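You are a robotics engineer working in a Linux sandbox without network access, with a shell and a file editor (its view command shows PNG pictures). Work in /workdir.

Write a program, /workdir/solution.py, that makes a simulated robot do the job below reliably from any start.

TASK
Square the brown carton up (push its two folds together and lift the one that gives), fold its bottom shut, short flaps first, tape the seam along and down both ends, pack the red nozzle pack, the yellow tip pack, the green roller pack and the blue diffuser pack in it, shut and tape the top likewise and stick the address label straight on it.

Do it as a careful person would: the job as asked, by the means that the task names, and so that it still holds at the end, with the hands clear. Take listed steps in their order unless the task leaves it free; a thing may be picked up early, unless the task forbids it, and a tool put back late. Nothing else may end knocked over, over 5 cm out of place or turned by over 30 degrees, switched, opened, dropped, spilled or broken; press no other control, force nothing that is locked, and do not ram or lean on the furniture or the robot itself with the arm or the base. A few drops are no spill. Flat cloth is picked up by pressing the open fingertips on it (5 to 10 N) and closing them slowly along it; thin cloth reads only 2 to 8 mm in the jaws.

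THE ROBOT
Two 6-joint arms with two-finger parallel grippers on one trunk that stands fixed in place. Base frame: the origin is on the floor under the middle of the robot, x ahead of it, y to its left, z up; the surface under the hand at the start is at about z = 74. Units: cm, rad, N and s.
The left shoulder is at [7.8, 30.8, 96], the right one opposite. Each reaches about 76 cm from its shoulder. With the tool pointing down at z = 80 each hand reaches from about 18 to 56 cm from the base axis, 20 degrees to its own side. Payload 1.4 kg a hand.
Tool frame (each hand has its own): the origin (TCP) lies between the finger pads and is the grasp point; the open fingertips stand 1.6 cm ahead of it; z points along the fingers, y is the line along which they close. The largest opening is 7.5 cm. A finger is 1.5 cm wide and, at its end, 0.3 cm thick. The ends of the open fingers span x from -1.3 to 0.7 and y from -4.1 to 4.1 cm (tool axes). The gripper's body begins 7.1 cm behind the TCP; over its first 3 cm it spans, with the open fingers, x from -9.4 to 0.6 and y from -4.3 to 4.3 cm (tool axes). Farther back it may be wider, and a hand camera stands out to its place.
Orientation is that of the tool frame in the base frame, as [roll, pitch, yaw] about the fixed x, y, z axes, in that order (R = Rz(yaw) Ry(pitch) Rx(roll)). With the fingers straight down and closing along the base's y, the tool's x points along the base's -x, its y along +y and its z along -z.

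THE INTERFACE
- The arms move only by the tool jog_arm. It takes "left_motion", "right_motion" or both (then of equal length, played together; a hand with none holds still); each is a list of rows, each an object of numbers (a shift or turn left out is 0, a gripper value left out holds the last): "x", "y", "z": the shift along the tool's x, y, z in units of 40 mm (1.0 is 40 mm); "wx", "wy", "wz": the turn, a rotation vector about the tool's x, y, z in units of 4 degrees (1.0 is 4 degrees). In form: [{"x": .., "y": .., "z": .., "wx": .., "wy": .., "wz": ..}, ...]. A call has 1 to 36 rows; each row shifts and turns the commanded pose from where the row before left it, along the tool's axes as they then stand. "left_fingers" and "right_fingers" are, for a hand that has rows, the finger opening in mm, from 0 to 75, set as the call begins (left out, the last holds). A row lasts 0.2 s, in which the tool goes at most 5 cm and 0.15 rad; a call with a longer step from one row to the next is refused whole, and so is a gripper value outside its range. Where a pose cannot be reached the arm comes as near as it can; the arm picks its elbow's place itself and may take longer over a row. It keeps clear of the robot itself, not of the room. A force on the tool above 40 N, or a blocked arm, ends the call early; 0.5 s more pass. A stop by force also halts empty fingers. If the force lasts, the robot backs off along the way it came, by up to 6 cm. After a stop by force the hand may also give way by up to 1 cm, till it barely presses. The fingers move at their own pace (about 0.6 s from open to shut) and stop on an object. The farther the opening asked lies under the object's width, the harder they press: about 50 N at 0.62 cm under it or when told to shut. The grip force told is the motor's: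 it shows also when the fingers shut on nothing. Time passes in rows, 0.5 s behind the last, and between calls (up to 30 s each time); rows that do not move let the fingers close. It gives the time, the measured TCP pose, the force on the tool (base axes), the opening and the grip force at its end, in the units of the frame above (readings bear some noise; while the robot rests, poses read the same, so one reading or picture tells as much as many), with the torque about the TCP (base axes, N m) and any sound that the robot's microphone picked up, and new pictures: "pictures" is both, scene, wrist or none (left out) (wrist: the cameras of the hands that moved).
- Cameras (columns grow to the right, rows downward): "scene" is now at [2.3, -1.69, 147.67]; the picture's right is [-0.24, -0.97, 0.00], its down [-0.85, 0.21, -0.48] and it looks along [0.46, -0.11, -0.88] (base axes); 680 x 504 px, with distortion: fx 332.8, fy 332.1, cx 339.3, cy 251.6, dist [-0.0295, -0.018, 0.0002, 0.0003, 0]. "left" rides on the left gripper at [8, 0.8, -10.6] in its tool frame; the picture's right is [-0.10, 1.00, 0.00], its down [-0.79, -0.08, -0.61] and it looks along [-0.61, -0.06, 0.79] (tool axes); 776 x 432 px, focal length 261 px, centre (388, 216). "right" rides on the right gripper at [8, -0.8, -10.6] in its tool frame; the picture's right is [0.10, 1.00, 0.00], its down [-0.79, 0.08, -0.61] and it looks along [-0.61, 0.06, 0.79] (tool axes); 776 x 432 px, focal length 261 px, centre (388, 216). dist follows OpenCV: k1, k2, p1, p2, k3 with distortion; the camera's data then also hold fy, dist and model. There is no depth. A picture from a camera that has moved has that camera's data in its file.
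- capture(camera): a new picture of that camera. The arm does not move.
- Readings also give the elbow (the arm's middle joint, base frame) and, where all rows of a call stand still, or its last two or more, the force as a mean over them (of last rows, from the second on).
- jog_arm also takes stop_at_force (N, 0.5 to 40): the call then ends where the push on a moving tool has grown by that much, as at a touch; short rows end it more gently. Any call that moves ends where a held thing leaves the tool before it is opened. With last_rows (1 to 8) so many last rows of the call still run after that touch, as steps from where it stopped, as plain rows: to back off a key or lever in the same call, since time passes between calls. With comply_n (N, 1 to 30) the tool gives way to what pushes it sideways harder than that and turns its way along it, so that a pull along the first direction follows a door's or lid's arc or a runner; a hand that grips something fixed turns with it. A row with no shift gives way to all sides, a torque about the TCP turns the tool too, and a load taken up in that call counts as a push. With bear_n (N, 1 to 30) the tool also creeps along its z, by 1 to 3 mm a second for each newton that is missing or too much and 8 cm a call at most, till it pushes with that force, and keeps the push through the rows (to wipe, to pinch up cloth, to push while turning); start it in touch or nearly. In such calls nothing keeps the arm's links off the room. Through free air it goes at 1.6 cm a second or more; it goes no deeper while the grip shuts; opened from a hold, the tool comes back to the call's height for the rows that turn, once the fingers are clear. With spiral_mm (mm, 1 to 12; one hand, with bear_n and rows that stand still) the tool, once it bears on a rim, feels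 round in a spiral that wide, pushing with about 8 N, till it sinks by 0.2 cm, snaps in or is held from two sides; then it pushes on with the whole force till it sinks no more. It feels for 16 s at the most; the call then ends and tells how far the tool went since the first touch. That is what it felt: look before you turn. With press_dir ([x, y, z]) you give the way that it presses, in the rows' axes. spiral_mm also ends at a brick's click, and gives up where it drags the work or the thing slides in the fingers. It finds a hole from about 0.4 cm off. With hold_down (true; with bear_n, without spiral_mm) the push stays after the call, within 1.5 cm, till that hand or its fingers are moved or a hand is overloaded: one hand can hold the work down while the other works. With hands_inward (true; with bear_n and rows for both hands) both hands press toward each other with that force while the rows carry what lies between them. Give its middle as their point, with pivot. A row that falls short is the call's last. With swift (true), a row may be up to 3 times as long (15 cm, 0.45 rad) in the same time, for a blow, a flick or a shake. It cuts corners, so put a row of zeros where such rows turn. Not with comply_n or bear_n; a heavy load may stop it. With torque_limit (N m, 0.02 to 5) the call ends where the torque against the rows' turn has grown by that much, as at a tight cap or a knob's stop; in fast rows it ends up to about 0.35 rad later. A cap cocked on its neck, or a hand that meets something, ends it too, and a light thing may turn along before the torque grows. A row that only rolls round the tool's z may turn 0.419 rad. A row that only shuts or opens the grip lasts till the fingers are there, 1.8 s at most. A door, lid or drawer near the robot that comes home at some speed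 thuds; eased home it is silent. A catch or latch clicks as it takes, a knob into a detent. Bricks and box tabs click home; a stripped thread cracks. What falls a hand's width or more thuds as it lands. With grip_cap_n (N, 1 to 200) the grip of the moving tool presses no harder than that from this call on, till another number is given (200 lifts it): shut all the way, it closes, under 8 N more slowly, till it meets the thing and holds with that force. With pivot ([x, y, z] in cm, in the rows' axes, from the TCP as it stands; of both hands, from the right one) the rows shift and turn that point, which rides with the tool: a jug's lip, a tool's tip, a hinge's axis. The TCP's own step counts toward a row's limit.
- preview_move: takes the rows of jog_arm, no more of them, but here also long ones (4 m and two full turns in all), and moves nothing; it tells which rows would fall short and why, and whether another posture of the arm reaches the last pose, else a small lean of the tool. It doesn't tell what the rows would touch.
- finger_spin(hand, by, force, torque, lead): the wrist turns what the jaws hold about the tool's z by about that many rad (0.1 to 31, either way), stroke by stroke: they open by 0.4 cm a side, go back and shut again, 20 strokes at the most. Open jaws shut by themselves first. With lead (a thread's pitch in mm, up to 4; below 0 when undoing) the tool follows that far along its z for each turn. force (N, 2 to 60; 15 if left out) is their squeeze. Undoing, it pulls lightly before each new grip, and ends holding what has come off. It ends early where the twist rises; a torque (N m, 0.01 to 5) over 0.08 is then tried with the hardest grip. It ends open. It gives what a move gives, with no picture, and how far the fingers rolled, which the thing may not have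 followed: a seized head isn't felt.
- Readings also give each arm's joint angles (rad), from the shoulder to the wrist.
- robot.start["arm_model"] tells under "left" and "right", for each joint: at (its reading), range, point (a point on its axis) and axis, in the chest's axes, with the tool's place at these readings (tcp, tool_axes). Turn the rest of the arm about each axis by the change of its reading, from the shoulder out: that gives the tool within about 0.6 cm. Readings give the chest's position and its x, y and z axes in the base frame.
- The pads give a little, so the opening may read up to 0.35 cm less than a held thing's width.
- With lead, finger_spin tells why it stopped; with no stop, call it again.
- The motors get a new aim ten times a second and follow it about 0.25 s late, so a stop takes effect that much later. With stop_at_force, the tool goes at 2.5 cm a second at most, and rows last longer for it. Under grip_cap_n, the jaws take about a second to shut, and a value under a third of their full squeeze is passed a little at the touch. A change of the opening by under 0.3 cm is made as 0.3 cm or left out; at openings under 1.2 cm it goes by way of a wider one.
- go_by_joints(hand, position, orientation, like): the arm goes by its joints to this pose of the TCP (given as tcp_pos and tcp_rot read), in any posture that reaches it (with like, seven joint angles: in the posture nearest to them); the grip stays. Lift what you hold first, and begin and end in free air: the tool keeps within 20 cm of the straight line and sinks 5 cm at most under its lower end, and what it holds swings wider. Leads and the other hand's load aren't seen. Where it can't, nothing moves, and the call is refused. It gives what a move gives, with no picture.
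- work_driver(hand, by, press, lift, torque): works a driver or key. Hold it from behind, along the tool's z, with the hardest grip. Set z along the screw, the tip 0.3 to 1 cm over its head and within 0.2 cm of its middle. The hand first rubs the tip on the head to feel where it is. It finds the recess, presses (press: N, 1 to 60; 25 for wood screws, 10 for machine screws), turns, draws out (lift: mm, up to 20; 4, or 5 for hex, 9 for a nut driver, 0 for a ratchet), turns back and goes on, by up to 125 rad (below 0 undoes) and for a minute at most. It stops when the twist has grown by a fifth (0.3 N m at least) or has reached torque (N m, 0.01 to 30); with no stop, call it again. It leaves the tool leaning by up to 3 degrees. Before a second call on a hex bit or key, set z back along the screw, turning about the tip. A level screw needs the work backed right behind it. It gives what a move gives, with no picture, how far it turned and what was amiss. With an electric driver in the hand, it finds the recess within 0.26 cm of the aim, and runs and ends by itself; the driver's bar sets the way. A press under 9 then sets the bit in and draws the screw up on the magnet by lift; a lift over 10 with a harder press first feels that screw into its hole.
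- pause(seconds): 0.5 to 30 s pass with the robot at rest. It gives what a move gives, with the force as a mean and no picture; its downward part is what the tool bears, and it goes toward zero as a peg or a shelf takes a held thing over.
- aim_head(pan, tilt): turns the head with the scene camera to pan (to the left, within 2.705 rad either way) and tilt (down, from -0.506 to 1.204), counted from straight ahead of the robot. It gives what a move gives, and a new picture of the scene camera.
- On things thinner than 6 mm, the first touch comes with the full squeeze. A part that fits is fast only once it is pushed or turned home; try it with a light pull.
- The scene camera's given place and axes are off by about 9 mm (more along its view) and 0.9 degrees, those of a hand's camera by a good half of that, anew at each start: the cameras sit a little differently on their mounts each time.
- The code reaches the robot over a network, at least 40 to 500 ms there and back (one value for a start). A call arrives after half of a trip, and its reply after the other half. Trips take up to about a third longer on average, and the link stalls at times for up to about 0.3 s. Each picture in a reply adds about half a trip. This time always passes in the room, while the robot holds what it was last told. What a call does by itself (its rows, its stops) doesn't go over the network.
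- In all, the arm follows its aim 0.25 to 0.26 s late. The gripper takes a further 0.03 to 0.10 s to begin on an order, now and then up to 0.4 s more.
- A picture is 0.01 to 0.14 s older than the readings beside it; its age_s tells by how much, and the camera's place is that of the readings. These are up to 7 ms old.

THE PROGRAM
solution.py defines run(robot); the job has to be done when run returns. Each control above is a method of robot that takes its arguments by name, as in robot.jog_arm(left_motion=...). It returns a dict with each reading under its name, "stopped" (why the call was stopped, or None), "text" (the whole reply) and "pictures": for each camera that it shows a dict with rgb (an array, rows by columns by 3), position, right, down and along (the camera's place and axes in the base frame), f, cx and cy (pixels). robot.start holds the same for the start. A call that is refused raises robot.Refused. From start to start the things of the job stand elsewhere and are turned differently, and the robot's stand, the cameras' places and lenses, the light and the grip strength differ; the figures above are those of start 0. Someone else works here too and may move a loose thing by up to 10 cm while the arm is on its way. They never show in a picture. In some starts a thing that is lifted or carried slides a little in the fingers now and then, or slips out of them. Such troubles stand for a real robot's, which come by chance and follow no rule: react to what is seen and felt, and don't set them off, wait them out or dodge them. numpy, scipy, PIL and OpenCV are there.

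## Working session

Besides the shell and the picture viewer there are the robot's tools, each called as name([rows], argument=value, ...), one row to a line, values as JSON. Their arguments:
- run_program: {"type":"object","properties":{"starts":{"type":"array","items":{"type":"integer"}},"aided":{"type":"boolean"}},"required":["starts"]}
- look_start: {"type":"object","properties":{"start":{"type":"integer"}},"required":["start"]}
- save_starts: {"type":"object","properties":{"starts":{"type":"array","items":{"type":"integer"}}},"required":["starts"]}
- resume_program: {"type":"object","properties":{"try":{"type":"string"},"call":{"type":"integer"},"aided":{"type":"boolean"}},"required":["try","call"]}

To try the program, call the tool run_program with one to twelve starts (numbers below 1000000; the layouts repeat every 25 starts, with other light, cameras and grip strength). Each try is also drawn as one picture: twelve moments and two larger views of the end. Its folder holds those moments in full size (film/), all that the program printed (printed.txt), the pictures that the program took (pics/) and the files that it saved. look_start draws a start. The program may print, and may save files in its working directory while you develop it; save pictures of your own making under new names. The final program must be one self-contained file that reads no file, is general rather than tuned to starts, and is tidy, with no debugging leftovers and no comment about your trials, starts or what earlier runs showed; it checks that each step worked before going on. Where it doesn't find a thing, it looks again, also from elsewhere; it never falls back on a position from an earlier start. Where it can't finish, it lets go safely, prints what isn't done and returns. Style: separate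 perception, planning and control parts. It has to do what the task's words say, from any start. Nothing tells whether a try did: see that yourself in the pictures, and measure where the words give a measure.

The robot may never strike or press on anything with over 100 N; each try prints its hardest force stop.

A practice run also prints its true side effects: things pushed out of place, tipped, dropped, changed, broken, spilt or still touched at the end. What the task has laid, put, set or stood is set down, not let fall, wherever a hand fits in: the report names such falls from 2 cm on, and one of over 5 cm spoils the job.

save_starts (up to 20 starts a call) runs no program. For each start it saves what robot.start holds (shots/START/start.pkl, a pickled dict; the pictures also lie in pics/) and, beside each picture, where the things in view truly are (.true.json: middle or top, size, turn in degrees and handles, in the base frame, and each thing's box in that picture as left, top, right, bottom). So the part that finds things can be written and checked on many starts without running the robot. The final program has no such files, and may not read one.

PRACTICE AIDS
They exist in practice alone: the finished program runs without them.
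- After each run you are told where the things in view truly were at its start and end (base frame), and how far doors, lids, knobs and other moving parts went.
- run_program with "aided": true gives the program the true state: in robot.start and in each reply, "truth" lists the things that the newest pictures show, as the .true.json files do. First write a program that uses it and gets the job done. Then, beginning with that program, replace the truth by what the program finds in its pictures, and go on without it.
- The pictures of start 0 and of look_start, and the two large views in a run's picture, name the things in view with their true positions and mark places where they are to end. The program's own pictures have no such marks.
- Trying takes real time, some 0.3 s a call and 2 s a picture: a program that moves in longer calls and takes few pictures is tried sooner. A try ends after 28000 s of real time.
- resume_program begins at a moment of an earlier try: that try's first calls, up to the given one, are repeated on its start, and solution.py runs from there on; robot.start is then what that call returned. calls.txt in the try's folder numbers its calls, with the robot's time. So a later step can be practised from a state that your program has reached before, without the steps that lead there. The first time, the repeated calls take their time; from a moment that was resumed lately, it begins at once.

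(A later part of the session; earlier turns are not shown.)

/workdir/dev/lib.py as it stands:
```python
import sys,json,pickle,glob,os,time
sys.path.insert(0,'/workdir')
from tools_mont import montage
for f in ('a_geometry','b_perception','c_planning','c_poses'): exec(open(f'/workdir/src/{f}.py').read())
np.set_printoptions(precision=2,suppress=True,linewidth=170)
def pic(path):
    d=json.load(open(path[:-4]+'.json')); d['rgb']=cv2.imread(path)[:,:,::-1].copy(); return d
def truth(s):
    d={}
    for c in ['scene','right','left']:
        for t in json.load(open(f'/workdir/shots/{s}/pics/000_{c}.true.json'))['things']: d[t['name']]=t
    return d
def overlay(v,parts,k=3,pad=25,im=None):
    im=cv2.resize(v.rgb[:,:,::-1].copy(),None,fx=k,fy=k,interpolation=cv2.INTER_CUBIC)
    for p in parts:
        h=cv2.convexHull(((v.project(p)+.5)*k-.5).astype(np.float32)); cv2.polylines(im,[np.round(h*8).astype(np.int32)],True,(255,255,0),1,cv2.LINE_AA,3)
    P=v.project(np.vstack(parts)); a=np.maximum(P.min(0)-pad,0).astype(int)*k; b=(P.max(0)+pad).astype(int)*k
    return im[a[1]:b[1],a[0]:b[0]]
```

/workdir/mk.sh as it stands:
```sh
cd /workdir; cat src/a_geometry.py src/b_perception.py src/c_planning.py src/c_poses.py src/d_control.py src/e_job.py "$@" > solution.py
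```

```bash
cd /workdir; cat src/b_perception.py
```

```text
# =====================================================================================================================
# Perception: colours as compared with the bare table, and known shapes fitted to their outlines.
# =====================================================================================================================

Fit = namedtuple("Fit", "values misfit seen")

# For each colour: the range of its hue and the strength from which a pixel counts as of that colour.
COLOURS = {"card": (-76, -36, 0.21), "red": (-30, 15, 0.4), "yellow": (-100, -71, 0.35), "green": (-170, -120, 0.3),
           "blue": (100, 155, 0.28), "gun": (-72, 15, 0.36), "tape": (-72, -40, 0.6)}
TOP_VIEW = np.stack(np.meshgrid(np.arange(15.0, 100.0, 0.2), np.arange(-90.0, 70.0, 0.2), indexing="ij"), axis=-1)


class View:
    """A picture with the camera that took it. Balls that cover the robot mark where things may be hidden."""

    def __init__(self, picture, mount=np.zeros(6), hiding=()):
        axes = Rotation.from_matrix(np.column_stack([picture["right"], picture["down"], picture["along"]])).as_matrix()
        self.rgb = np.asarray(picture["rgb"])
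        self.position = np.array(picture["position"], float) + axes @ mount[:3]
        self.R = axes @ turned_by(mount[3:])
        self.K = np.array([[picture["f"], 0, picture["cx"]], [0, picture.get("fy", picture["f"]), picture["cy"]], [0, 0, 1.0]])
        self.distortion = np.array(picture.get("dist", np.zeros(5)), float)
        self.hidden = np.zeros(self.rgb.shape[:2], np.uint8)
        for ball in hiding:
            depth = (ball[:3] - self.position) @ self.R[:, 2]
            if depth > 3.0:
                radius = self.K[0, 0] * (ball[3] + 1.5) * norm(ball[:3] - self.position) / depth ** 2
                cv2.circle(self.hidden, tuple(np.clip(self.project(ball[:3]), -9999, 9999).astype(int).tolist()), int(radius), 1, -1)

    def project(self, points):
        local = (np.asarray(points, float) - self.position) @ self.R
        x, y = (local[..., k] / np.maximum(local[..., 2], 0.1) for k in (0, 1))
        k1, k2, p1, p2, k3 = self.distortion
        r2 = np.minimum(x * x + y * y, 2.5)
        gain = 1 + r2 * (k1 + r2 * (k2 + r2 * k3))
        bent = np.stack([x * gain + 2 * p1 * x * y + p2 * (r2 + 2 * x * x), y * gain + 2 * p2 * x * y + p1 * (r2 + 2 * y * y)], -1)
        return bent * np.diag(self.K)[:2] + self.K[:2, 2]

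    def rays(self, pixels):
        pixels = np.asarray(pixels, float)
        flat = cv2.undistortPoints(pixels.reshape(-1, 1, 2), self.K, self.distortion).reshape(-1, 2)
        return (np.column_stack([flat, np.ones(len(flat))]) @ self.R.T).reshape(pixels.shape[:-1] + (3,))

    def at_height(self, pixels, z):
        rays = self.rays(pixels)
        return self.position + rays * ((z - self.position[2]) / np.minimum(rays[..., 2], -1e-3))[..., None]

    def sample(self, image, points):
        """An image's values where these points are seen; zero outside the picture."""
        pixels = self.project(points).astype(np.float32).reshape(-1, points.shape[-2], 2)
        values = cv2.remap(image.astype(np.float32), pixels[..., 0], pixels[..., 1], cv2.INTER_LINEAR)
        return values.reshape(points.shape[:-1] + image.shape[2:])

    def from_above(self, image, z):
        return self.sample(image, np.dstack([TOP_VIEW, np.full(TOP_VIEW.shape[:2], z)]))

    def tones(self):
        """Hue, strength of colour and lightness of every pixel, as compared with the bare table."""
        logs = np.log(cv2.GaussianBlur(self.rgb.astype(np.float32), (0, 0), 0.6) + 4.0)
        rows, columns = np.mgrid[0:logs.shape[0]:6, 0:logs.shape[1]:6]
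        x, y, _ = self.at_height(np.dstack([columns, rows]), TABLE).transpose(2, 0, 1)
        near = logs[rows, columns]
        grey = np.ptp(near, axis=2) < 0.3
        table = near[grey & (x > 35) & (x < 78) & (y > -55) & (y < 45)]
        table = table if len(table) > 100 else near[grey]
        table = table[table[:, 1] > np.percentile(table[:, 1], 75) - 0.45]
        red, green, blue = (logs - np.median(table, axis=0)).transpose(2, 0, 1)
        return np.degrees(np.arctan2(blue - green, red - green)), np.hypot(blue - green, red - green), green

    def coloured(self, colour):
        """How surely (0 to 1) each pixel is of a colour."""
        hue, strength, light = self.tones
        if colour == "white":
            return np.clip((light - 0.1) / 0.2, 0, 1) * (strength < 0.35)
        low, high, least = COLOURS[colour]
        return np.clip((strength / least - 0.6) / 0.8, 0, 1) * ((hue > low) & (hue < high) & (light > -1.8))

    def evidence(self, *colours):
        """For each pixel: up to 1 where it has one of the colours, down to -1 where it shows something else."""
        evidence = 2 * np.max([self.coloured(colour) for colour in colours], axis=0) - 1
        return np.where(self.hidden, np.maximum(evidence, 0), evidence).astype(np.float32)

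    def patches(self, mask, z, least, most):
        """Middles of the patches of a mask that cover between least and most square cm at a height, largest first."""
        count, names, stats, middles = cv2.connectedComponentsWithStats(mask.astype(np.uint8))
        found = []
        for k in range(1, count):
            p, right, below = self.at_height(middles[k] + vec(0, 0, 1, 0, 0, 1).reshape(3, 2), z)
            area = stats[k, cv2.CC_STAT_AREA] * norm(np.cross(right - p, below - p))
            if least < area < most:
                found.append((area, p))
        return [p for _, p in sorted(found, key=lambda patch: -patch[0])]


def fit_outline(view, evidence, shape, guesses, steps, margin=4.0):
    """Fits the values of a shape (values -> convex sets of points) so that its outline holds most of the evidence."""
    steps = np.asarray(steps, float)
    points = np.vstack([part for guess in guesses for part in shape(guess)])
    pixels = view.project(points)
    border = margin * view.K[0, 0] / norm(points.mean(axis=0) - view.position)
    low = np.maximum(pixels.min(axis=0) - border, 0).astype(int)
    high = np.minimum(pixels.max(axis=0) + border, evidence.shape[::-1]).astype(int)
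    if (high - low).min() < 8:
        return Fit(np.array(guesses[0], float), 1.0, 0.0)
    zoom = 360.0 / (high - low).max()
    field = cv2.resize(evidence[low[1]:high[1], low[0]:high[0]], None, fx=zoom, fy=zoom, interpolation=cv2.INTER_LINEAR)

    def outline(values):
        mask = np.zeros(field.shape, np.uint8)
        for part in shape(values):
            hull = cv2.convexHull(((view.project(part) - low + 0.5) * zoom - 0.5).astype(np.float32))
            cv2.fillConvexPoly(mask, np.round(np.clip(hull, -9999, 9999) * 16).astype(np.int32), 1, cv2.LINE_8, 4)
        return mask

    def held(values):
        return cv2.sumElems(cv2.copyTo(field, outline(values)))[0]

    first = np.array(max(guesses, key=held), float)
    size = max(outline(first).sum(), 1)
    best = np.zeros(len(steps))
    for reach in (1.0, -0.5, 0.25):
        simplex = best + np.vstack([0 * best, reach * np.eye(len(steps))])
        best = optimize.minimize(lambda u: 2e-4 * u @ u - held(first + u * steps) / size, best, method="Nelder-Mead",
                                 options={"initial_simplex": simplex, "xatol": 0.03, "fatol": 1e-3, "maxfev": 70 * len(steps)}).x
    mask = outline(first + best * steps)
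    inside, around = field[mask > 0], field[(cv2.distanceTransform(1 - mask, cv2.DIST_L2, 3) < 0.5 * zoom * border) & (mask == 0)]
    size = max(len(inside), 1)
    return Fit(first + best * steps, ((inside < -0.5).sum() + (around > 0.5).sum()) / size, (inside > 0.5).sum() / size)


def calibrate_head(pictures):
    """The scene camera's offset on its mount, from corners on the table that it sees at several poses of the head."""
    level = TABLE + 1.5
    views = [View(picture) for picture in pictures]
    tops = [view.from_above(cv2.cvtColor(view.rgb, cv2.COLOR_RGB2GRAY), level).astype(np.uint8) for view in views]
    region = (TOP_VIEW[..., 0] > 22) & (TOP_VIEW[..., 0] < 72) & (TOP_VIEW[..., 1] > -55) & (TOP_VIEW[..., 1] < 40)
    marks = cv2.goodFeaturesToTrack(tops[0], 120, 0.01, 8, mask=region.astype(np.uint8), blockSize=5)
    pixels, known = [], []
    for view, top in zip(views, tops):
        top = np.clip(top * (np.median(tops[0][region & (top > 0)]) / np.median(top[region & (top > 0)])), 0, 255).astype(np.uint8)
        there, _, _ = cv2.calcOpticalFlowPyrLK(tops[0], top, marks, None, winSize=(17, 17), maxLevel=2)
        back, _, _ = cv2.calcOpticalFlowPyrLK(top, tops[0], there, None, winSize=(17, 17), maxLevel=2)
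        pixels.append(view.project(np.column_stack([TOP_VIEW[0, 0] + 0.2 * there[:, 0, ::-1], np.full(len(marks), level)])))
        within = ((pixels[-1] > 12) & (pixels[-1] < vec(*view.rgb.shape[1::-1]) - 12)).all(axis=1)
        known.append(within & (np.linalg.norm(back - marks, axis=2)[:, 0] < 0.4))
    known = np.array(known, float)[..., None]

    def spread(values):
        return (values - (values * known).sum(axis=0) / np.maximum(known.sum(axis=0), 1)) * known / 0.06

    def misses(mount):
        mounted = [View(picture, mount) for picture in pictures]
        place, above = (np.array([view.at_height(seen, z)[:, :2] for view, seen in zip(mounted, pixels)]) for z in (level, level + 1))
        apart, slope = spread(place), spread(above - place)
        height = -(apart * slope).sum(axis=(0, 2)) / ((slope ** 2).sum(axis=(0, 2)) + 0.25)
        return np.r_[(apart + slope * height[:, None]).ravel(), height / 2.0, mount[:3] / 1.0, mount[3:] / 0.02]

    return optimize.least_squares(misses, np.zeros(6), loss="cauchy", x_scale=[1, 1, 1, 0.01, 0.01, 0.01]).x


def find_table(view):
    """The table's top as a block, as far as it matters."""
    _, strength, light = view.tones
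    bare = view.from_above((strength < 0.13) & (np.abs(light + 0.05) < 0.27), TABLE) > 0.5
    bare = cv2.morphologyEx((bare & (TOP_VIEW[..., 0] > 18.5) & (TOP_VIEW[..., 0] < 72)).astype(np.uint8), cv2.MORPH_OPEN, np.ones((7, 7)))
    count, names = cv2.connectedComponents(bare)
    middle = np.bincount(names[(TOP_VIEW[..., 0] > 40) & (np.abs(TOP_VIEW[..., 1] + 15) < 35)], minlength=count)
    (x, y), (depth, length), yaw = cv2.minAreaRect(TOP_VIEW[names == 1 + middle[1:].argmax()].astype(np.float32))
    depth, length = (depth, length) if abs(wrap(yaw, 180)) < 45 else (length, depth)
    return block_on(on_table(x, y, wrap(yaw, 90)), (depth + 20.0, length, 0.0), x=10.0)


def find_leaflet(view, table):
    """A block over the leaflet that stands at the back of the table, or None."""
    _, strength, light = view.tones
    paper = view.from_above((strength > 0.07) & (strength < 0.25) & (light > 0.05), TABLE) > 0.5
    local = np.abs((TOP_VIEW - table.centre[:2]) @ table.R[:2, :2])
    paper &= (local[..., 1] < table.half[1]) & (TOP_VIEW[..., 0] > 55) & (TOP_VIEW[..., 0] < 90)
    paper = cv2.morphologyEx(cv2.morphologyEx(paper.astype(np.uint8), cv2.MORPH_CLOSE, np.ones((15, 15))), cv2.MORPH_OPEN, np.ones((7, 7)))
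    count, names, stats, _ = cv2.connectedComponentsWithStats(paper)
    wide = [k for k in range(1, count) if stats[k, cv2.CC_STAT_WIDTH] > 100]
    if not wide:
        return None
    points = TOP_VIEW[names == max(wide, key=lambda k: stats[k, cv2.CC_STAT_AREA])]
    yaw = max(range(-45, 46, 2), key=lambda a: np.sum(points @ rot_z(a)[:2, 0] < np.min(points @ rot_z(a)[:2, 0]) + 1.0))
    local = points @ rot_z(yaw)[:2, :2]
    foot = local[local[:, 0] < local[:, 0].min() + 3.0]
    x, y, _ = rot_z(yaw) @ vec(foot[:, 0].min(), (foot[:, 1].min() + foot[:, 1].max()) / 2, 0)
    return block_on(on_table(x, y, yaw), (20.0, max(np.ptp(foot[:, 1]), 42.0), 27.0), x=10.0)


def cylinder(middle, radius, half):
    around = np.radians(np.arange(0, 360, 20))
    return middle + np.vstack([np.column_stack([radius * np.cos(around), radius * np.sin(around), 0 * around + z]) for z in (-half, half)])


def flat_shape(values):
    return [corners(flat_block(on_table(*values)))]


def tube_shape(values):
    """The carton lying as a tube; the fourth value is the angle at which its short walls stand."""
    frame, lean = on_table(*values[:3]), values[3]
    section = [(y + up * 15.0 * cos(180 - lean), up * (0.7 + 15.0 * sin(lean))) for y in (-HALF_LENGTH, HALF_LENGTH) for up in (0, 1)]
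    return [np.array([spot(frame, x, y, z) for x in (-HALF_TUBE, HALF_TUBE) for y, z in section])]


def lying_shape(values):
    return [corners(block_on(on_table(*values), (BOTTOM_UP, 2 * HALF_LENGTH, 2 * HALF_WIDTH)))]


def standing_shape(top):
    """The carton with its upper flaps shutting at top; after its place come these flaps' angles."""
    def shape(values):
        frame = on_table(*values[:3])
        parts = [corners(box_block(frame, top - 0.3 * (len(values) > 3)))]
        for flap, angle in zip(FLAPS, np.minimum(values[3:], 90)):
            root = flap.out * flap.half + UP * (top + flap.rise)
            edge = root + FLAP * (UP * cos(angle) - flap.out * sin(angle))
            parts.append(np.array([spot(frame, *(point + np.cross(UP, flap.out) * end)) for point in (root, edge) for end in (-flap.reach, flap.reach)]))
        return parts
    return shape


def pack_shape(name):
    return lambda values: [corners(block_on(on_table(*values), PACKS[name]))]


def label_shape(values):
    frame = on_table(*values)
    return [np.array([spot(frame, x * LABEL_LENGTH / 2, y * LABEL_WIDTH / 2, FEEDER_HEIGHT) for x in (-1, 1) for y in (-1, 1)])]


def gun_shape(values):
    frame = on_table(*values)
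    parts = cylinder(GUN_ROLL, ROLL_RADIUS, TAPE_WIDTH / 2), corners(GUN_HANDLE)
    return [spot(frame, 0, 0, GUN_HEIGHT) + part @ frame.R.T for part in parts]


def search(view, evidence, shape, middles, yaws, more=(), more_steps=()):
    """The best fit of a shape whose first part is seen at one of the middles, in any of the yaws."""
    fits = []
    for middle in middles:
        guesses = []
        for yaw in yaws:
            centre = shape((0.0, 0.0, yaw, *more))[0].mean(axis=0)
            guesses.append((*(view.at_height(view.project(middle), centre[2]) - centre)[:2], yaw, *more))
        fits.append(fit_outline(view, evidence, shape, guesses, (1.0, 1.0, 5.0, *more_steps)))
    return min(fits, key=lambda fit: fit.misfit, default=Fit(None, 1.0, 0.0))


def card_middles(view, table):
    card = cv2.morphologyEx((view.coloured("card") > 0.5).astype(np.uint8), cv2.MORPH_CLOSE, np.ones((5, 5)))
    return [p for p in view.patches(card, TABLE + 5.0, 250, 2500) if within(table, p, -5.0)][:2]


def find_flat_carton(view, table):
    """The flat carton; the slots between its flaps tell its two ends apart."""
    fit = search(view, view.evidence("card"), flat_shape, card_middles(view, table), range(0, 180, 10))
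    if fit.values is None:
        return fit
    frame = on_table(*fit.values)

    def slot(y):
        lines = np.array([[spot(frame, x * end, y + d, 1.0) for x in np.arange(6.0, 12.0, 0.5) for end in (-1, 1)] for d in np.arange(-1, 1.1, 0.2)])
        return view.sample(view.tones[2], lines).mean(axis=1).min()

    if slot(FLAT_MIDDLE - 3.5) < slot(FLAT_MIDDLE + 3.5):
        return fit._replace(values=vec(*spot(frame, 0, 2 * FLAT_MIDDLE, 0)[:2], wrap(fit.values[2] + 180)))
    return fit._replace(values=vec(*fit.values[:2], wrap(fit.values[2])))


def filled_in(mask):
    """A mask with each of its patches made convex."""
    filled = np.zeros(mask.shape, np.uint8)
    for contour in cv2.findContours(mask.astype(np.uint8), cv2.RETR_EXTERNAL, cv2.CHAIN_APPROX_SIMPLE)[0]:
        cv2.fillConvexPoly(filled, cv2.convexHull(contour), 1)
    return filled


def pack_evidence(view, name):
    """A pack's colour and the white print that borders on it, as evidence and as a mask."""
    colour, white = view.coloured(name) > 0.5, view.coloured("white") > 0.5
    _, prints, stats, _ = cv2.connectedComponentsWithStats(white.astype(np.uint8))
    beside = np.unique(prints[white & (cv2.dilate(colour.astype(np.uint8), np.ones((5, 5))) > 0)])
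    white = np.isin(prints, beside[stats[beside, cv2.CC_STAT_AREA] < 2 * colour.sum()])
    filled = filled_in(cv2.morphologyEx((colour | white).astype(np.uint8), cv2.MORPH_CLOSE, np.ones((3, 3))))
    return np.maximum(view.evidence(name), 2.0 * (white | cv2.erode(filled, np.ones((3, 3)))) - 1).astype(np.float32), filled


def find_pack(view, name, table, taken=()):
    """A pack that lies on the table, outside the blocks that other things take."""
    evidence, filled = pack_evidence(view, name)
    middles = [p for p in view.patches(filled, TABLE + 2.0, 8, 140) if within(table, p) and clearance(np.r_[p, 0][None], taken) > 0]
    return search(view, evidence, pack_shape(name), middles[:3], range(0, 180, 12))


def find_gun(view, table):
    middles = [p for p in view.patches(filled_in(view.coloured("tape") > 0.5), TABLE + GUN_HEIGHT, 60, 250) if within(table, p)]
    return search(view, view.evidence("gun"), gun_shape, middles[:3], range(-180, 180, 8))


def label_evidence(view):
    bright = cv2.morphologyEx(np.clip((view.tones[2] + 0.4) / 0.6, 0, 1), cv2.MORPH_CLOSE, np.ones((5, 5)))
    return 2 * bright.astype(np.float32) - 1


def find_label(view, table):
    """The label: a white patch with the dark feeder around it."""
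    white = cv2.morphologyEx((view.coloured("white") > 0.5).astype(np.uint8), cv2.MORPH_CLOSE, np.ones((5, 5)))
    middles = [p for p in view.patches(white, TABLE + FEEDER_HEIGHT, 50, 130) if within(table, p)]
    return search(view, label_evidence(view), label_shape, middles[:4], range(-80, 81, 10))


# A state of the carton: its shape, the expected further values of that shape, and the block that it takes at a frame.
Form = namedtuple("Form", "shape more solid")
FLAT = Form(flat_shape, (), flat_block)
LYING = Form(lying_shape, (), lambda frame: block_on(frame, (BOTTOM_UP, 2 * HALF_LENGTH, 2 * HALF_WIDTH)))


def tube_form(lean):
    over = -SHORT_WALL * cos(lean)
    return Form(tube_shape, (lean,), lambda frame: block_on(frame, (2 * HALF_TUBE, 2 * HALF_LENGTH + abs(over), 0.7 + SHORT_WALL * sin(lean)), y=over / 2))


def standing_form(top, folded=0):
    """The standing box with so many of its upper flaps folded."""
    angles = tuple(flap.rest * (number < folded) for number, flap in enumerate(FLAPS))
    return Form(standing_shape(top), angles, lambda frame: box_block(frame, top + FLAP * cos(min(angles))))


def shut_form(top):
    return Form(standing_shape(top), (), lambda frame: box_block(frame, top))


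def trusted(fit):
    return fit.misfit < 0.14 and fit.seen > 0.45


def find_carton(view, table, form, near):
    """The carton in a form, where it is expected or else anywhere."""
    card = cv2.morphologyEx((view.coloured("card") > 0.5).astype(np.uint8), cv2.MORPH_CLOSE, np.ones((3, 3)))
    holes = np.zeros(card.shape, np.uint8)
    cv2.drawContours(holes, cv2.findContours(card, cv2.RETR_EXTERNAL, cv2.CHAIN_APPROX_SIMPLE)[0], -1, 1, -1)
    evidence = np.maximum(view.evidence("card"), 2.0 * cv2.erode(holes, np.ones((3, 3))) - 1).astype(np.float32)
    steps, yaw = (10.0,) * len(form.more), yaw_of(near.R)
    fit = fit_outline(view, evidence, form.shape, [(*near.p[:2], yaw, *form.more)], (1.0, 1.0, 4.0, *steps))
    if trusted(fit):
        return fit
    if form is FLAT:
        return find_flat_carton(view, table)
    return search(view, evidence, form.shape, card_middles(view, table), yaw + np.arange(-80, 90, 10), form.more, steps)


def find_pack_below(view, name, near):
    """A pack as a hand's camera sees it, between the dark fingers."""
    evidence, _ = pack_evidence(view, name)
    evidence = np.where(view.tones[2] < -1.0, np.maximum(evidence, 0), evidence)
    guesses = [(near.p[0] + x, near.p[1] + y, yaw_of(near.R)) for x in (-1.5, 0, 1.5) for y in (-1.5, 0, 1.5)]
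    return fit_outline(view, evidence, pack_shape(name), guesses, (0.7, 0.7, 5.0), 2.0)


def find_roller(view, gun):
    """The gun in the hand, near a pose; the first two values tell how far its roller is off along x and y."""
    strip = np.vstack([cylinder(GUN_ROLLER, ROLLER_RADIUS, TAPE_WIDTH / 2), [(7.5, -2.2, z) for z in (-2.4, 2.4)]])
    parts = strip, cylinder(GUN_ROLL, ROLL_RADIUS, TAPE_WIDTH / 2), corners(GUN_HANDLE)

    def shape(values):
        turned = rot_x(values[2]) @ rot_y(values[3]) @ gun.R
        return [spot(gun, *GUN_ROLLER) + vec(*values[:2], 0) + (part - GUN_ROLLER) @ turned.T for part in parts]

    guesses = [(x, y, 0, 0) for x in (-2, 0, 2) for y in (-2, 0, 2)]
    return fit_outline(view, view.evidence("gun"), shape, guesses, (0.8, 0.8, 3.0, 3.0), 1.5)


def taped_share(view, box, top):
    """How much of the seam shows tape on both of its sides, and how far (cm) the tape runs down the end that faces the robot."""
    _, strength, _ = view.tones

    def stronger(points, beside):
        return view.sample(strength, np.array(points)) > 1.3 * np.median(view.sample(strength, np.array(beside)))

    along = np.arange(-10.5, 10.6, 0.5)
    seam = stronger([[spot(box, x, y, top) for y in along] for x in (-0.8, 0.8)], [[spot(box, x, y, top) for y in along] for x in (-6, 6)])
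    down = np.arange(0.5, 7.1, 0.5)
    end = stronger([[spot(box, 0, HALF_LENGTH, top - z) for z in down]], [[spot(box, x, HALF_LENGTH, top - z) for z in down] for x in (-5.5, 5.5)])
    return seam.all(axis=0).mean(), 0.5 * end.sum()


def find_stuck_label(view, box):
    """The label on the box's top; the values are its place and yaw."""
    def shape(values):
        return [label_shape(values)[0] + UP * (UPRIGHT - FEEDER_HEIGHT)]

    white = cv2.morphologyEx(view.coloured("white"), cv2.MORPH_CLOSE, np.ones((5, 5)))
    guesses = [(*spot(box, x, y, 0)[:2], yaw_of(box.R) - 90 + turn) for x in (-2, 0, 2) for y in (-3, 0, 3) for turn in (-20, 0, 20)]
    return fit_outline(view, (2 * white - 1).astype(np.float32), shape, guesses, (0.7, 0.7, 4.0), 2.0)


class Bench:
    """Where the things were last seen."""

    def __init__(self):
        self.table = self.label = self.gun = self.carton = None
        self.form, self.leaflet, self.packs = FLAT, [], {}

    def solid(self):
        return self.form.solid(self.carton)

    def fixtures(self):
        return [*self.leaflet, feeder_block(self.label)]

    def blocks(self, *without):
        """The blocks that all things take, but for those named."""
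        if self.carton is None:
            return [block((60.0, 0.0, TABLE + 5.0), 0.0, (80.0, 180.0, 10.0))]
        things = {"carton": [self.solid()], "gun": gun_blocks(self.gun) if self.gun else [],
                  **{name: [block_on(frame, PACKS[name])] for name, frame in self.packs.items()}}
        return self.fixtures() + [part for name, parts in things.items() if name not in without for part in parts]
```

```bash
cd /workdir; cat mkdev.py; cat dev/wrap.py; cat dev/drysim.py; ls runs | tail -20; ls dev
```

```text
#!/usr/bin/env python3
# mkdev.py [stop_after] [run step|cNN|nNN] [extras]
import sys,glob,pickle,base64,subprocess
subprocess.run(['sh','/workdir/mk.sh','dev/wrap.py']+sys.argv[4:])
t=open('/workdir/solution.py').read()
if len(sys.argv)>1 and sys.argv[1]!='-': t=t.replace('STOP_AFTER = None','STOP_AFTER = '+sys.argv[1])
if len(sys.argv)>3 and sys.argv[2]!='-':
    d=glob.glob(f'/workdir/runs/{sys.argv[2]}*')[0]; S=pickle.load(open(d+'/states.pkl','rb')); key=sys.argv[3]
    if key[0]=='n':
        n=int(key[1:]); L={e[0]:e for e in pickle.load(open(d+'/log.pkl','rb'))}
        s=list(max((s for s in S.values() if s[1]<=n),key=lambda s:s[1])); s[1]=n
        k=max(k for k in L if k<=n and 'left_tcp_pos' in L[k][3]); s[3]={a:b for a,b in L[k][3].items() if a!='truth'}
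        aim=L[min(n+1,max(L))][4]
        s[2][1]['arms'][1]['aim']=('@dict',{h:('@nt','Pose',[('@np',v.tolist(),v.shape) for v in a]) for h,a in aim.items()})
        s[2][1]['eyes'][1]['head']=None
    else: s=S[int(key) if key.isdigit() else key]
    t=t.replace('RESUME = None','RESUME = '+repr(base64.b64encode(pickle.dumps(tuple(s),2)).decode())); print('resume',d,'call',s[1])
open('/workdir/solution.py','w').write(t); compile(t,'solution.py','exec')


# ---------------------------------------------------------------- development wrapper
import pickle, sys, base64, traceback, time as _time
np.set_printoptions(precision=1, suppress=True, linewidth=200)
STOP_AFTER = None
RESUME = None
FORMS = {id(FLAT): ("FLAT",), id(LYING): ("LYING",)}
_KEEP = []
def _described(f):
    def g(*a):
        form = f(*a); _KEEP.append(form); FORMS[id(form)] = (f.__name__, a); return form
    return g
tube_form, standing_form, shut_form = _described(tube_form), _described(standing_form), _described(shut_form)
_trace = open("trace.txt", "w")
def note(*a):
    print(*a, file=_trace, flush=True)
def _chain():
    f, names = sys._getframe(2), []
    while f:
        n = f.f_code.co_name
        if n not in ("send", "<genexpr>", "<lambda>", "attempt", "run", "<module>", "call", "_attempt", "_w", "<listcomp>", "<dictcomp>") and "solution" in f.f_code.co_filename: names.append(n)
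        f = f.f_back
    return "<".join(names[:4])
def _short(name):
    name = name.replace("brown carton", "C").replace("address ", "").replace("red tape ", "")
    if "flap" in name: w = name.split(); return w[1][0] + w[2][0].upper()
    if "left wall" in name: return "th"
    if "pack" in name: return name.split()[0]
    return name
class Proxy:
    def __init__(s, robot):
        s.robot, s.start, s.Refused, s.n, s.T, s.log, s.pics, s.shown, s.cpu = robot, robot.start, robot.Refused, 0, {}, [], 0, {}, _time.process_time()
        s.arms = None; s.t = 0
    def __getattr__(s, name):
        def call(**k):
            cpu = _time.process_time() - s.cpu
            try: x = getattr(s.robot, name)(**k)
            except s.Refused as e:
                note("REFUSED", _chain(), e); raise
            s.cpu = _time.process_time()
            s.n += 1; s.t = x.get("time_s", s.t)
            line = "#%d %.0f %s%s" % (s.n, s.t, _chain(), " cpu%.0f" % cpu if cpu > 3 else "")
            if x.get("pictures"): s.pics += len(x["pictures"]); line += " PIC"
            for h in SIDES:
                if h + "_motion" in k:
                    line += " %s%s F%s g%.1f" % (h[0].upper(), np.array(x[h + "_tcp_pos"]), np.round(x[h + "_contact_force"]).astype(int), x[h + "_finger_gap"])
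            if x.get("stopped"): line += " STOPPED " + str(x["stopped"])
            if "out of reach" in x.get("text", ""): line += " SHORT"
            if x.get("heard"): line += " HEARD " + str(x["heard"])
            for t in x.get("truth") or []:
                key = _short(t["name"]); s.T[key] = t
                if "wall" in key or "inside" in key: continue
                v = np.array([t["now"] / 3.0]) if "now" in t else np.r_[np.array(t.get("centre", t.get("top"))) * 3, t.get("yaw", 0) / 2, t.get("tilt", 0) / 2]
                if key not in s.shown or np.abs(v - s.shown[key]).max() > 1:
                    s.shown[key] = v
                    line += " | %s=%s" % (key, "%.0f" % t["now"] if "now" in t else "%s,%.0f,t%.0f" % (np.array(t.get("centre", t.get("top"))), t.get("yaw", 0), t.get("tilt", 0)))
            note(re.sub(r"\[ +", "[", re.sub(r" +", " ", line)))
            s.log.append((s.n, name, _chain(), {k: v for k, v in x.items() if k != "pictures"}, s.arms and {h: tuple(a) for h, a in s.arms.aim.items()}))
            return x
        return call
def true_box(proxy):
    t = proxy.T["C"]; return np.array(t["centre"]), t["yaw"], t["tilt"]
def _frame(f): return "(%.1f,%.1f,%.0f)" % (f.p[0], f.p[1], yaw_of(f.R))
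_expect = expect
def expect(c, t):
    if not c: note("TROUBLE", t, "@", sys._getframe(1).f_code.co_name, "<", sys._getframe(2).f_code.co_name)
    return _expect(c, t)
def _logged(name):
    f = globals()[name]
    def _w(*a, **k):
        r = f(*a, **k)
        note("   ", name, k.get("name", a[1] if len(a) > 1 and isinstance(a[1], str) else ""), "%s misfit %.2f seen %.2f" % (r.values, r.misfit, r.seen) if isinstance(r, Fit) else r)
        return r
    globals()[name] = _w
for _n in ("find_carton", "find_flat_carton", "find_pack", "find_gun", "find_label", "find_pack_below", "find_roller", "taped_share", "find_stuck_label"):
    _logged(_n)
def _plain(x):
    if isinstance(x, Form): return ("@form", FORMS[id(x)])
    if isinstance(x, tuple) and hasattr(x, "_fields"): return ("@nt", type(x).__name__, [_plain(v) for v in x])
    if isinstance(x, np.ndarray): return ("@np", x.tolist(), x.shape)
    if isinstance(x, (list, tuple)): return ("@" + type(x).__name__, [_plain(v) for v in x])
    if isinstance(x, dict): return ("@dict", {k: _plain(v) for k, v in x.items()})
    if isinstance(x, np.generic): return x.item()
    return x
def _full(x):
    if not isinstance(x, tuple): return x
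    if x[0] == "@form": return globals()[x[1][0]](*x[1][1]) if len(x[1]) > 1 else globals()[x[1][0]]
    if x[0] == "@nt": return globals()[x[1]](*[_full(v) for v in x[2]])
    if x[0] == "@np": return np.array(x[1], float).reshape(x[2])
    if x[0] == "@dict": return {k: _full(v) for k, v in x[1].items()}
    return {"@list": list, "@tuple": tuple}[x[0]](_full(v) for v in x[1])
def _state(job):
    skip = ("arms", "eyes", "bench", "robot", "reply")
    return _plain({k: {a: b for a, b in vars(o).items() if a not in skip and not callable(b)} for k, o in (("job", job), ("arms", job.arms), ("eyes", job.eyes), ("bench", job.bench))})
def run(robot):
    proxy = Proxy(robot); job = Job(proxy); proxy.arms = job.arms
    steps, first, states = job.steps(), 0, {}
    if RESUME:
        first, proxy.n, state, reply = pickle.loads(base64.b64decode(RESUME))
        for k, o in (("job", job), ("arms", job.arms), ("eyes", job.eyes), ("bench", job.bench)): vars(o).update(_full(state)[k])
        job.arms.reply = reply
    result = "DONE"
    def keep(key, number):
        states[key] = (number, proxy.n, _state(job), {k: v for k, v in job.arms.reply.items() if k not in ("pictures", "truth")})
        pickle.dump(states, open("states.pkl", "wb"))
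    attempt = job.attempt
    def _attempt(step, *a, **k):
        keep("c%d" % proxy.n, -1); note("--- attempt", step.__name__, "at call", proxy.n); return attempt(step, *a, **k)
    job.attempt = _attempt; steps = job.steps(); job.keep = lambda: (keep("c%d" % proxy.n, -1), note("--- kept at call", proxy.n))
    if "experiment" in globals(): steps, first = [("experiment", lambda: experiment(job, proxy))], 0
    try:
        for number, (name, step) in list(enumerate(steps))[first:]:
            note("=== STEP", number, name, "at call", proxy.n)
            keep(number, number)
            if STOP_AFTER is not None and number > STOP_AFTER: result = "HALTED before " + name; break
            try: step()
            except Trouble as trouble:
                result = "FAILED %s: %s" % (name, trouble)
                with contextlib.suppress(Trouble): job.free_hands()
                break
            if name.startswith('finding'):
                b = job.bench
                note("    table", corners(b.table)[:, 0].min(), corners(b.table)[:, 1].max(), "leaflet", [l.centre for l in b.leaflet], "mount", job.eyes.mount * vec(10, 10, 10, 1000, 1000, 1000))
    except Exception:
        result = "CRASH " + traceback.format_exc()
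    note(result); _trace.close()
    pickle.dump(proxy.log, open("log.pkl", "wb"))
    troubles = [l.strip()[8:] for l in open("trace.txt") if l.startswith("TROUBLE")]
    print(result, "| %.0f s, %d calls, %d pics |" % (proxy.t, proxy.n, proxy.pics), troubles)
# kinematic stand-in: follows the rows, things are where the job expects them
from layouts import *
for f in ('d_control','e_job'): exec(open(f'/workdir/src/{f}.py').read(),globals())
import lib
for k,v in list(globals().items()): setattr(lib,k,v)
class R:
    class Refused(Exception): pass
    def __init__(s,n): s.start=pickle.load(open(f'/workdir/shots/{n}/start.pkl','rb')); s.x=dict(s.start); s.t=0; s.calls=0; s.pics=0
    def jog_arm(s,**k):
        s.x=dict(s.x,stopped=None,text='',heard='snap'); s.calls+=1; s.t+=0.75+0.2*max(len(k.get(h+'_motion',[])) for h in SIDES)
        for h in SIDES:
            p=np.array(s.x[h+'_tcp_pos'],float); Q=Rotation.from_euler('xyz',s.x[h+'_tcp_rot'])
            for r in k.get(h+'_motion',[]):
                assert 4*norm([r[a] for a in 'xyz'])<=5 and np.radians(4*norm([r['w'+a] for a in 'xyz']))<=0.15
                p=p+Q.apply([4*r[a] for a in 'xyz']); Q=Q*Rotation.from_rotvec(np.radians([4*r['w'+a] for a in 'xyz']))
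            s.x[h+'_tcp_pos']=p.tolist(); s.x[h+'_tcp_rot']=Q.as_euler('xyz').tolist()
            if h+'_fingers' in k:
                g=k[h+'_fingers']/10
                if g==0 and 'grip_cap_n' in k:
                    f=sys._getframe()
                    while f and f.f_code.co_name not in('take_pack','take_gun','tow_gun'): f=f.f_back
                    if f: g=PACKS[f.f_locals['name']][1] if f.f_code.co_name=='take_pack' else 2.6
                s.x[h+'_finger_gap']=g
        return s.x
    def pause(s,seconds): s.t+=seconds; return s.x
notes=[]
_move=Arms.move
def move(self,goals,*a,**k):
    for s,g in goals.items():
        m=min(solve_joints(s,p)[1] for p in (g if isinstance(g,list) else [g]))
        if m<-0.01: notes.append('%s:%s %.2f'%(sys._getframe(1).f_code.co_name,s[0],m))
    return _move(self,goals,*a,**k)
Arms.move=move
_expect=expect
def expect(c,t):
    if t in('the fold does not give','a long flap is not folded') or 'gun has moved' in t: return True
    if not c: notes.append('!'+t+'@'+sys._getframe(2).f_code.co_name+'/'+sys._getframe(3).f_code.co_name)
    return _expect(c,t)
Roller.correct=lambda s,o:None
_go=Roller.go
def go(s,a,h,l,f=(0,0),learn=None):
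    _go(s,a,h,l,f,(0,0,0)); s.at=vec(0,a+(1 if a==-WALL and h>s.top+1.2 else 0),h-(1.5 if a>13 else 0))
Roller.at=vec(0,0,0); Roller.go=go; Roller.place=lambda s:s.at
_tape=Job.tape
def tape(s,top): Roller.top=top; return _tape(s,top)
Job.tape=tape
def sim(n):
    L=layout(n); r=R(n); job=Job(r); b=job.bench; notes.clear(); g=globals()
    def look():
        job.park(); b.table=L['table']; b.leaflet=[L['leaflet']]; b.label=L['label']; job.gun_home=b.gun=L['gun']; b.carton=L['carton']; b.packs=dict(L['packs'])
    def see_carton(form=None,near=None):
        r.pics+=1; b.form,b.carton=form or b.form,near or b.carton; return b.form.more
    def count(*a): r.pics+=1
    job.look_round=look; job.see_carton=see_carton; job.see_things=job.see_gun=count; job.see_pack_below=lambda side,name:count() or b.packs[name]
    class V:
        def evidence(*a): pass
    job.eyes.scene=lambda: count() or V()
    g['find_roller']=lambda *a:Fit(np.zeros(4),0,1); g['taped_share']=lambda *a:(1,5); g['find_label']=lambda *a:Fit(None,1,0); g['fit_outline']=lambda v,e,s,gs,*a:Fit(gs[0],0,1)
    g['find_stuck_label']=lambda v,box:Fit((0,0,yaw_of(box.R)),0,1)
    for m in ('put_pack','pull_pack','drag','tow_gun','squeeze_along'):
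        def w(*a,m=m,f=getattr(job,m)):
            notes.append({'put_pack':lambda:job.held[0][0].upper()+job.held[1][0]+show(a[0]),'pull_pack':lambda:'pull-'+a[0],'drag':lambda:'drag'+show(a[0][-1]),'tow_gun':lambda:'tow'+show(a[0][0])+show(a[0][-1])+str(tuple(a[1])).replace(' ',''),'squeeze_along':lambda:('roll' if len(a[0])>6 else 'shift'+show(a[0][-1]))}[m]()); return f(*a)
        setattr(job,m,w)
    t=time.time(); res='OK'
    job.attempt=lambda step,*a,tries=0: step(*a)
    for name,step in job.steps():
        try: step()
        except Trouble as e: res='FAIL '+name; break
    print(n,res,'%.0fs %d calls %d pics cpu %.0f'%(r.t,r.calls,r.pics,time.time()-t),' '.join(notes),flush=True)
for n in (range(25) if len(sys.argv)<2 else map(int,sys.argv[1:])): sim(n)
073_start12
073_start16
073_start21
073_start3
073_start9
074_start0
074_start1
074_start2
074_start5
075_start1
075_start2
075_start3
075_start5
076_start1
077_start5
078_start5
079_start5
080_start3
081_start3
082_start3
cam.py
col.py
ctl0.py
drysim.py
e1.py
e10.py
e11.py
e12.py
e13.py
e14.py
e15.py
e16.py
e17.py
e18.py
e19.py
e2.py
e20.py
e21.py
e22.py
e23.py
e24.py
e25.py
e26.py
e27.py
e28.py
e29.py
e3.py
e30.py
e31.py
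e32.py
e4.py
e5.py
e6.py
e7.py
e8.py
e9.py
flat.py
force.py
kin.py
last.py
layouts.py
lib.py
list.py
off.py
p5.py
reach1.py
reach2.py
reach3.py
reach4.py
reach5.py
reach6.py
reach7.py
reach8.py
rig.py
roller.py
s_clamp.py
s_fold.py
s_label.py
s_pack.py
s_pinch.py
s_roll.py
s_roll2.py
s_tape.py
survey.py
t1.py
t10.py
t2.py
t3.py
t4.py
t5.py
t6.py
t7.py
t8.py
t9.py
t_face.py
t_roller.py
top.py
wrap.py
x1.py
x2.py
x3.py
x4.py
xt.py
```

```bash
cd /workdir; for f in dev/x2.py dev/x3.py dev/x4.py dev/t_face.py dev/t_roller.py dev/lib.py dev/flat.py dev/layouts.py; do echo "#### $f"; cat $f; done; cat tr.sh mk.sh
```

```text
#### dev/x2.py
def experiment(job, px):
    arms, bench = job.arms, job.bench
    for force, gz in ((8.0, 0.5), (5.0, 0.0), (12.0, 0.0)):
        job.see_carton()
        grip, ahead = (-2.5, HALF_WIDTH + gz), HALF_TUBE + 2.5
        start = Pose(spot(bench.carton, grip[0], 0, grip[1]), bench.carton.R)
        frames, holds = plan_roll(start, job.station, ahead, bench.solid(), bench.blocks("carton")); note("XX", force, holds)
        def hands(frame, gap, force=0.0):
            return {side: squeeze_pose(side, frame, holds[side], gap, force) for side in SIDES}
        job.approach(hands(frames[0], STAND_OFF))
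        way = frames[:1] + sweep(frames[1], frames[2], 5) + [frames[3]]
        for h in [hands(frames[0], 0.0)] + [hands(frame, -0.4, force) for frame in way]:
            arms.move(h, step=1.1, turn=3.3)
            c, w = px.T["C"], px.T
            note("XX", *[arms.point(s, finger_edge(INWARD[s])) for s in SIDES], "Fy %.0f %.0f" % tuple(exerted(s, arms.aim[s], arms.pose(s), arms.point(s))[1] for s in SIDES), true_box(px), px.T["th"]["now"], w["th"]["centre"], w.get("C right wall", {}).get("centre"))
        arms.move(together([hands(f, -0.4, force) for f in way[::-1]] + [hands(frames[0], 0.0), hands(frames[0], STAND_OFF)]))
#### dev/x3.py
def experiment(job, px):
    arms, bench = job.arms, job.bench
    c = bench.carton
    hold = spot(c, 0, 7, 1.1); Rl = leaning(-40, 35, -1)
    arms.travel({"left": placing(hold + 3 * UP, Rl)}, bench.blocks())
    for f in (10, 20): arms.move({"left": bearing("left", placing(hold, Rl), (hold, -UP * f))})
    P = spot(c, 0, -17, 1.3); az = 40
    for alpha in (0, 20, 35, 50, 62):
        out = []
        for beta in (-30, -15, -7, 0, 7, 15, 30):
            R = leaning(az, alpha, 1); axis = rot_z(az) @ AHEAD; side = rot_z(az) @ LEFT
            R = turned_by(-axis * math.radians(beta)) @ R     # beta > 0: the tool's +x side dips
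            off = finger_edge(-1) + AHEAD * 0.6 * np.sign(beta)
            at = lambda s, h, f: bearing("right", placing(P + side * s + UP * h, R, off), (P + side * s, -UP * f))
            if min(reach_margin("right", at(s, 0, 0)) for s in (-3, 3)) < 0: out.append("--"); continue
            arms.move({"right": at(0, 2.5, 0)}, step=2, turn=6, fingers={"right": 0.0})
            arms.move({"right": [at(0, 0, 6), at(4.5, 0, 6)]}, step=1.0)
            r = []
            for k in range(2):
                F = exerted("right", arms.aim["right"], arms.pose("right"), arms.point("right", off)); r.append((F @ side, -F[2]))
                if k == 0: arms.move({"right": at(-4.5, 0, 6)}, step=1.2)
            out.append("%.2f(%.0f)" % ((r[0][0] - r[1][0]) / (r[0][1] + r[1][1]), (r[0][1] + r[1][1]) / 2))
            arms.move({"right": [arms.pose("right"), shifted(arms.pose("right"), UP * 3)]}, step=2)
        note("XX", alpha, *out)
#### dev/x4.py
def experiment(job, px):
    arms, bench = job.arms, job.bench
    box, top = on_table(44.35, -7.9, 57), BOTTOM_UP
    px.pause(seconds=0.5)
    true = lambda: true_roller_now(job, px, box)
    arms.load["right"] = GUN_IN_HAND
    bench.carton, bench.form, bench.gun = box, standing_form(top, 90., 90., 90.), None
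    roller = Roller(arms, box); roller.correct(true()[0] - roller.place())
    go = roller.go
    def _go(*a, **k):
        go(*a, **k); roller.correct(AHEAD * (true()[0] - roller.place())[0]); job.eyes.scene(); note("XX", a, *true())
    roller.go = _go
    job.tape_first_end(roller, top); job.tape_seam(roller, top); job.tape_second_end(roller, top)
#### dev/t_face.py
from t_roller import *
ims=[]
for run,ns in (('080_start3',(188,194,200)),('075_start3',(57,63,72,99)),('075_start1',(61,65)),('075_start2',(50,54)),('075_start5',(49,55))):
    m=mount_of(run)
    for n,ch,f,x,T in frames(run):
        if n in ns:
            v=View(pic(f),m); im=cv2.resize(v.rgb[150:340,250:450,::-1].copy(),None,fx=1.4,fy=1.4,interpolation=cv2.INTER_CUBIC); cv2.putText(im,run[:3]+run[9:]+' '+str(n),(4,14),0,0.45,(0,255,255),1); ims.append(im); print(run,n,f[-14:])
montage(ims,5,'/workdir/v/m.png')
#### dev/t_roller.py
from lib import *
from flat import mount_of
def frames(run):
    d=glob.glob(f'/workdir/runs/{run}*')[0]; L=pickle.load(open(d+'/log.pkl','rb')); fs=sorted(glob.glob(d+'/pics/*_scene.png')); T={}; last=None; k=0
    caps=[e for e in L if e[1] in('capture','aim_head') and 'hand<' not in e[2]]; fs=fs[-len(caps):]
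    for n,name,ch,x,aim in L:
        for t in x.get('truth') or []: T[t['name']]=t
        if 'right_tcp_pos' in x: last=x
        if name in('capture','aim_head') and 'hand<' not in ch:
            yield n,ch,fs[k],last,dict(T); k+=1
def poses(x): return {s:Pose(vec(*x[s+'_tcp_pos']),Rotation.from_euler('xyz',x[s+'_tcp_rot']).as_matrix()) for s in SIDES}
def view_of(f,x,m): 
    P=poses(x); return View(pic(f),m,np.vstack([arm_balls(s,P[s],hand_balls(s,round(x[s+'_finger_gap'],1))) for s in SIDES]))
def guns(x,T):
    p,R=poses(x)['right']; Rg=R@GUN_GRASP.R.T; read=Pose(p-Rg@GUN_GRASP.p,Rg); g=T['red tape gun']; c=vec(*g['centre'])
    u,v=unit(Rg@vec(-9.35,-1.75,0)),unit(vec(*g['handles'][0])-c); return read,Pose(c,turned_by(np.cross(u,v))@Rg)
if __name__=='__main__':
    m=mount_of('082'); ims=[]
    for i,(n,ch,f,x,T) in enumerate(frames('082')):
        if i not in (1,12,13,14,17,19): continue
        v=view_of(f,x,m); read,true=guns(x,T)
        parts=[true.p+p@true.R.T for p in (cylinder(GUN_ROLLER,1.2,2.4),cylinder(GUN_ROLL,5.4,2.4))]
        c=v.project(spot(true,*GUN_ROLLER)).astype(int); k=6
        im=cv2.resize(v.rgb[:,:,::-1].copy(),None,fx=k,fy=k,interpolation=cv2.INTER_CUBIC)
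        for p in parts:
            h=cv2.convexHull(((v.project(p)+.5)*k-.5).astype(np.float32)); cv2.polylines(im,[np.round(h*8).astype(np.int32)],True,(255,255,0),1,cv2.LINE_AA,3)
        ims.append(im[(c[1]-45)*k:(c[1]+25)*k,(c[0]-40)*k:(c[0]+30)*k])
    montage(ims,3,'/workdir/v/m.png')
#### dev/lib.py
import sys,json,pickle,glob,os,time
sys.path.insert(0,'/workdir')
from tools_mont import montage
for f in ('a_geometry','b_perception','c_planning','c_poses'): exec(open(f'/workdir/src/{f}.py').read())
np.set_printoptions(precision=2,suppress=True,linewidth=170)
def pic(path):
    d=json.load(open(path[:-4]+'.json')); d['rgb']=cv2.imread(path)[:,:,::-1].copy(); return d
def truth(s):
    d={}
    for c in ['scene','right','left']:
        for t in json.load(open(f'/workdir/shots/{s}/pics/000_{c}.true.json'))['things']: d[t['name']]=t
    return d
def overlay(v,parts,k=3,pad=25,im=None):
    im=cv2.resize(v.rgb[:,:,::-1].copy(),None,fx=k,fy=k,interpolation=cv2.INTER_CUBIC)
    for p in parts:
        h=cv2.convexHull(((v.project(p)+.5)*k-.5).astype(np.float32)); cv2.polylines(im,[np.round(h*8).astype(np.int32)],True,(255,255,0),1,cv2.LINE_AA,3)
    P=v.project(np.vstack(parts)); a=np.maximum(P.min(0)-pad,0).astype(int)*k; b=(P.max(0)+pad).astype(int)*k
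    return im[a[1]:b[1],a[0]:b[0]]
#### dev/flat.py
# rectified top and end wall: flat.py pic x y yaw top [mount from states]
from lib import *
def rect(path,box,top,mount):
    v=View(pic(path),mount); k=0.05
    ys=np.arange(-13,11.35,k); xs=np.arange(-9,9,k)
    P=np.array([[spot(box,x,y,top) for y in ys]+[spot(box,x,11.35,top-z) for z in np.arange(0,9,k)] for x in xs])
    im=v.sample(v.rgb,P)[:,:,::-1].astype(np.uint8).copy()
    for y in range(-12,21,2): c=int((y+13)/k); cv2.line(im,(c,0),(c,10),(255,255,255),1); cv2.putText(im,str(y),(c-8,24),0,0.4,(255,255,255),1)
    return im
def mount_of(run):
    s=pickle.load(open(glob.glob(f'/workdir/runs/{run}*')[0]+'/states.pkl','rb')); return np.array(list(s.values())[-1][2][1]['eyes'][1]['mount'][1])
if __name__=='__main__':
    run=sys.argv[1]; d=glob.glob(f'/workdir/runs/{run}*')[0]; fs=sorted(glob.glob(d+'/pics/*_scene.png'))
    ims=[rect(fs[int(i)],on_table(*map(float,sys.argv[2:5])),float(sys.argv[5]),mount_of(run)) for i in sys.argv[6:] or [-1]]
    montage(ims,2,'/workdir/v/m.png')
#### dev/layouts.py
from lib import *
EDGES={0:(32.8,34.8),1:(33,45),2:(28,44),3:(28,34.8),4:(25,44),5:(29,52),6:(35,38),7:(31,37),8:(33,40),9:(33,34.8),10:(28,45),11:(25,35),12:(33,39.8),13:(28,45),14:(29,35),15:(24,36),16:(37.6,44.8),17:(32,38),18:(33,45),19:(31,45),20:(34,39),21:(28.2,34.6),22:(22,48),23:(28,35),24:(28,40)}
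GUNS={0:(64,-64.4,34.5),12:(65,-57.8,-9),3:(58.6,-64.3,30.7),9:(60.3,-62.3,30.4)}
for f in glob.glob('/workdir/runs/073_*/cal.pkl'):
    s=int(f.split('start')[1].split('/')[0])
    for d in pickle.load(open(f,'rb')):
        for t in d[1].get('truth') or []:
            if 'gun' in t['name']: GUNS[s]=(*t['centre'][:2],t['yaw'])
GUNS[5]=(56.8,-42.5,15)
if os.path.exists('/workdir/dev/seen.json'):
    for k,v in json.load(open('/workdir/dev/seen.json')).items(): EDGES[int(k)]=v['edges']; GUNS[int(k)]=v['gun']
def layout(s):
    T=truth(s); e=EDGES[s]; rnd=np.random.default_rng(s)
    F=lambda t,d: on_table(*t['centre'][:2],wrap(t['yaw']+d))
    table=block((e[0]+40,e[1]-62,TABLE),0,(80,124,0))
    carton=F(T['brown carton'],90)
    g=GUNS.get(s)
    while g is None or min(gap_between(b,[flat_block(carton)]) for b in gun_blocks(on_table(*g)))<2: g=(rnd.uniform(e[0]+13,e[0]+32),rnd.uniform(-64,-43),rnd.uniform(-10,35))
    packs={n:F([t for k,t in T.items() if k.startswith(n) and 'pack' in k][0],0) for n in PACKS}
    return dict(table=table,carton=carton,gun=on_table(*g),label=F(T['address label'],90),packs=packs,leaflet=block((e[0]+60,-28,87.5),0,(20,42,27)))
def show(f): return None if f is None else '(%.0f,%.0f,%.0f)'%(f.p[0],f.p[1],yaw_of(f.R))
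#!/bin/bash
# tr.sh run_start from to [width]  : trace lines between call numbers, without pictures/parking
f=$(ls -d /workdir/runs/$1*| head -1)/trace.txt
awk -v a=$2 -v b=$3 '/^#/{n=substr($1,2)+0} n>=a&&n<=b' $f | grep -v "^#[0-9]* [0-9]* \(picture\|hand\)<[a-z_<]* PIC$" | grep -v "travel<park<[^|]*$" | sed -e 's/move<//; s/ misfit / m/; s/ seen / s/' | cut -c1-${4:-200}
cd /workdir; cat src/a_geometry.py src/b_perception.py src/c_planning.py src/c_poses.py src/d_control.py src/e_job.py "$@" > solution.py
```

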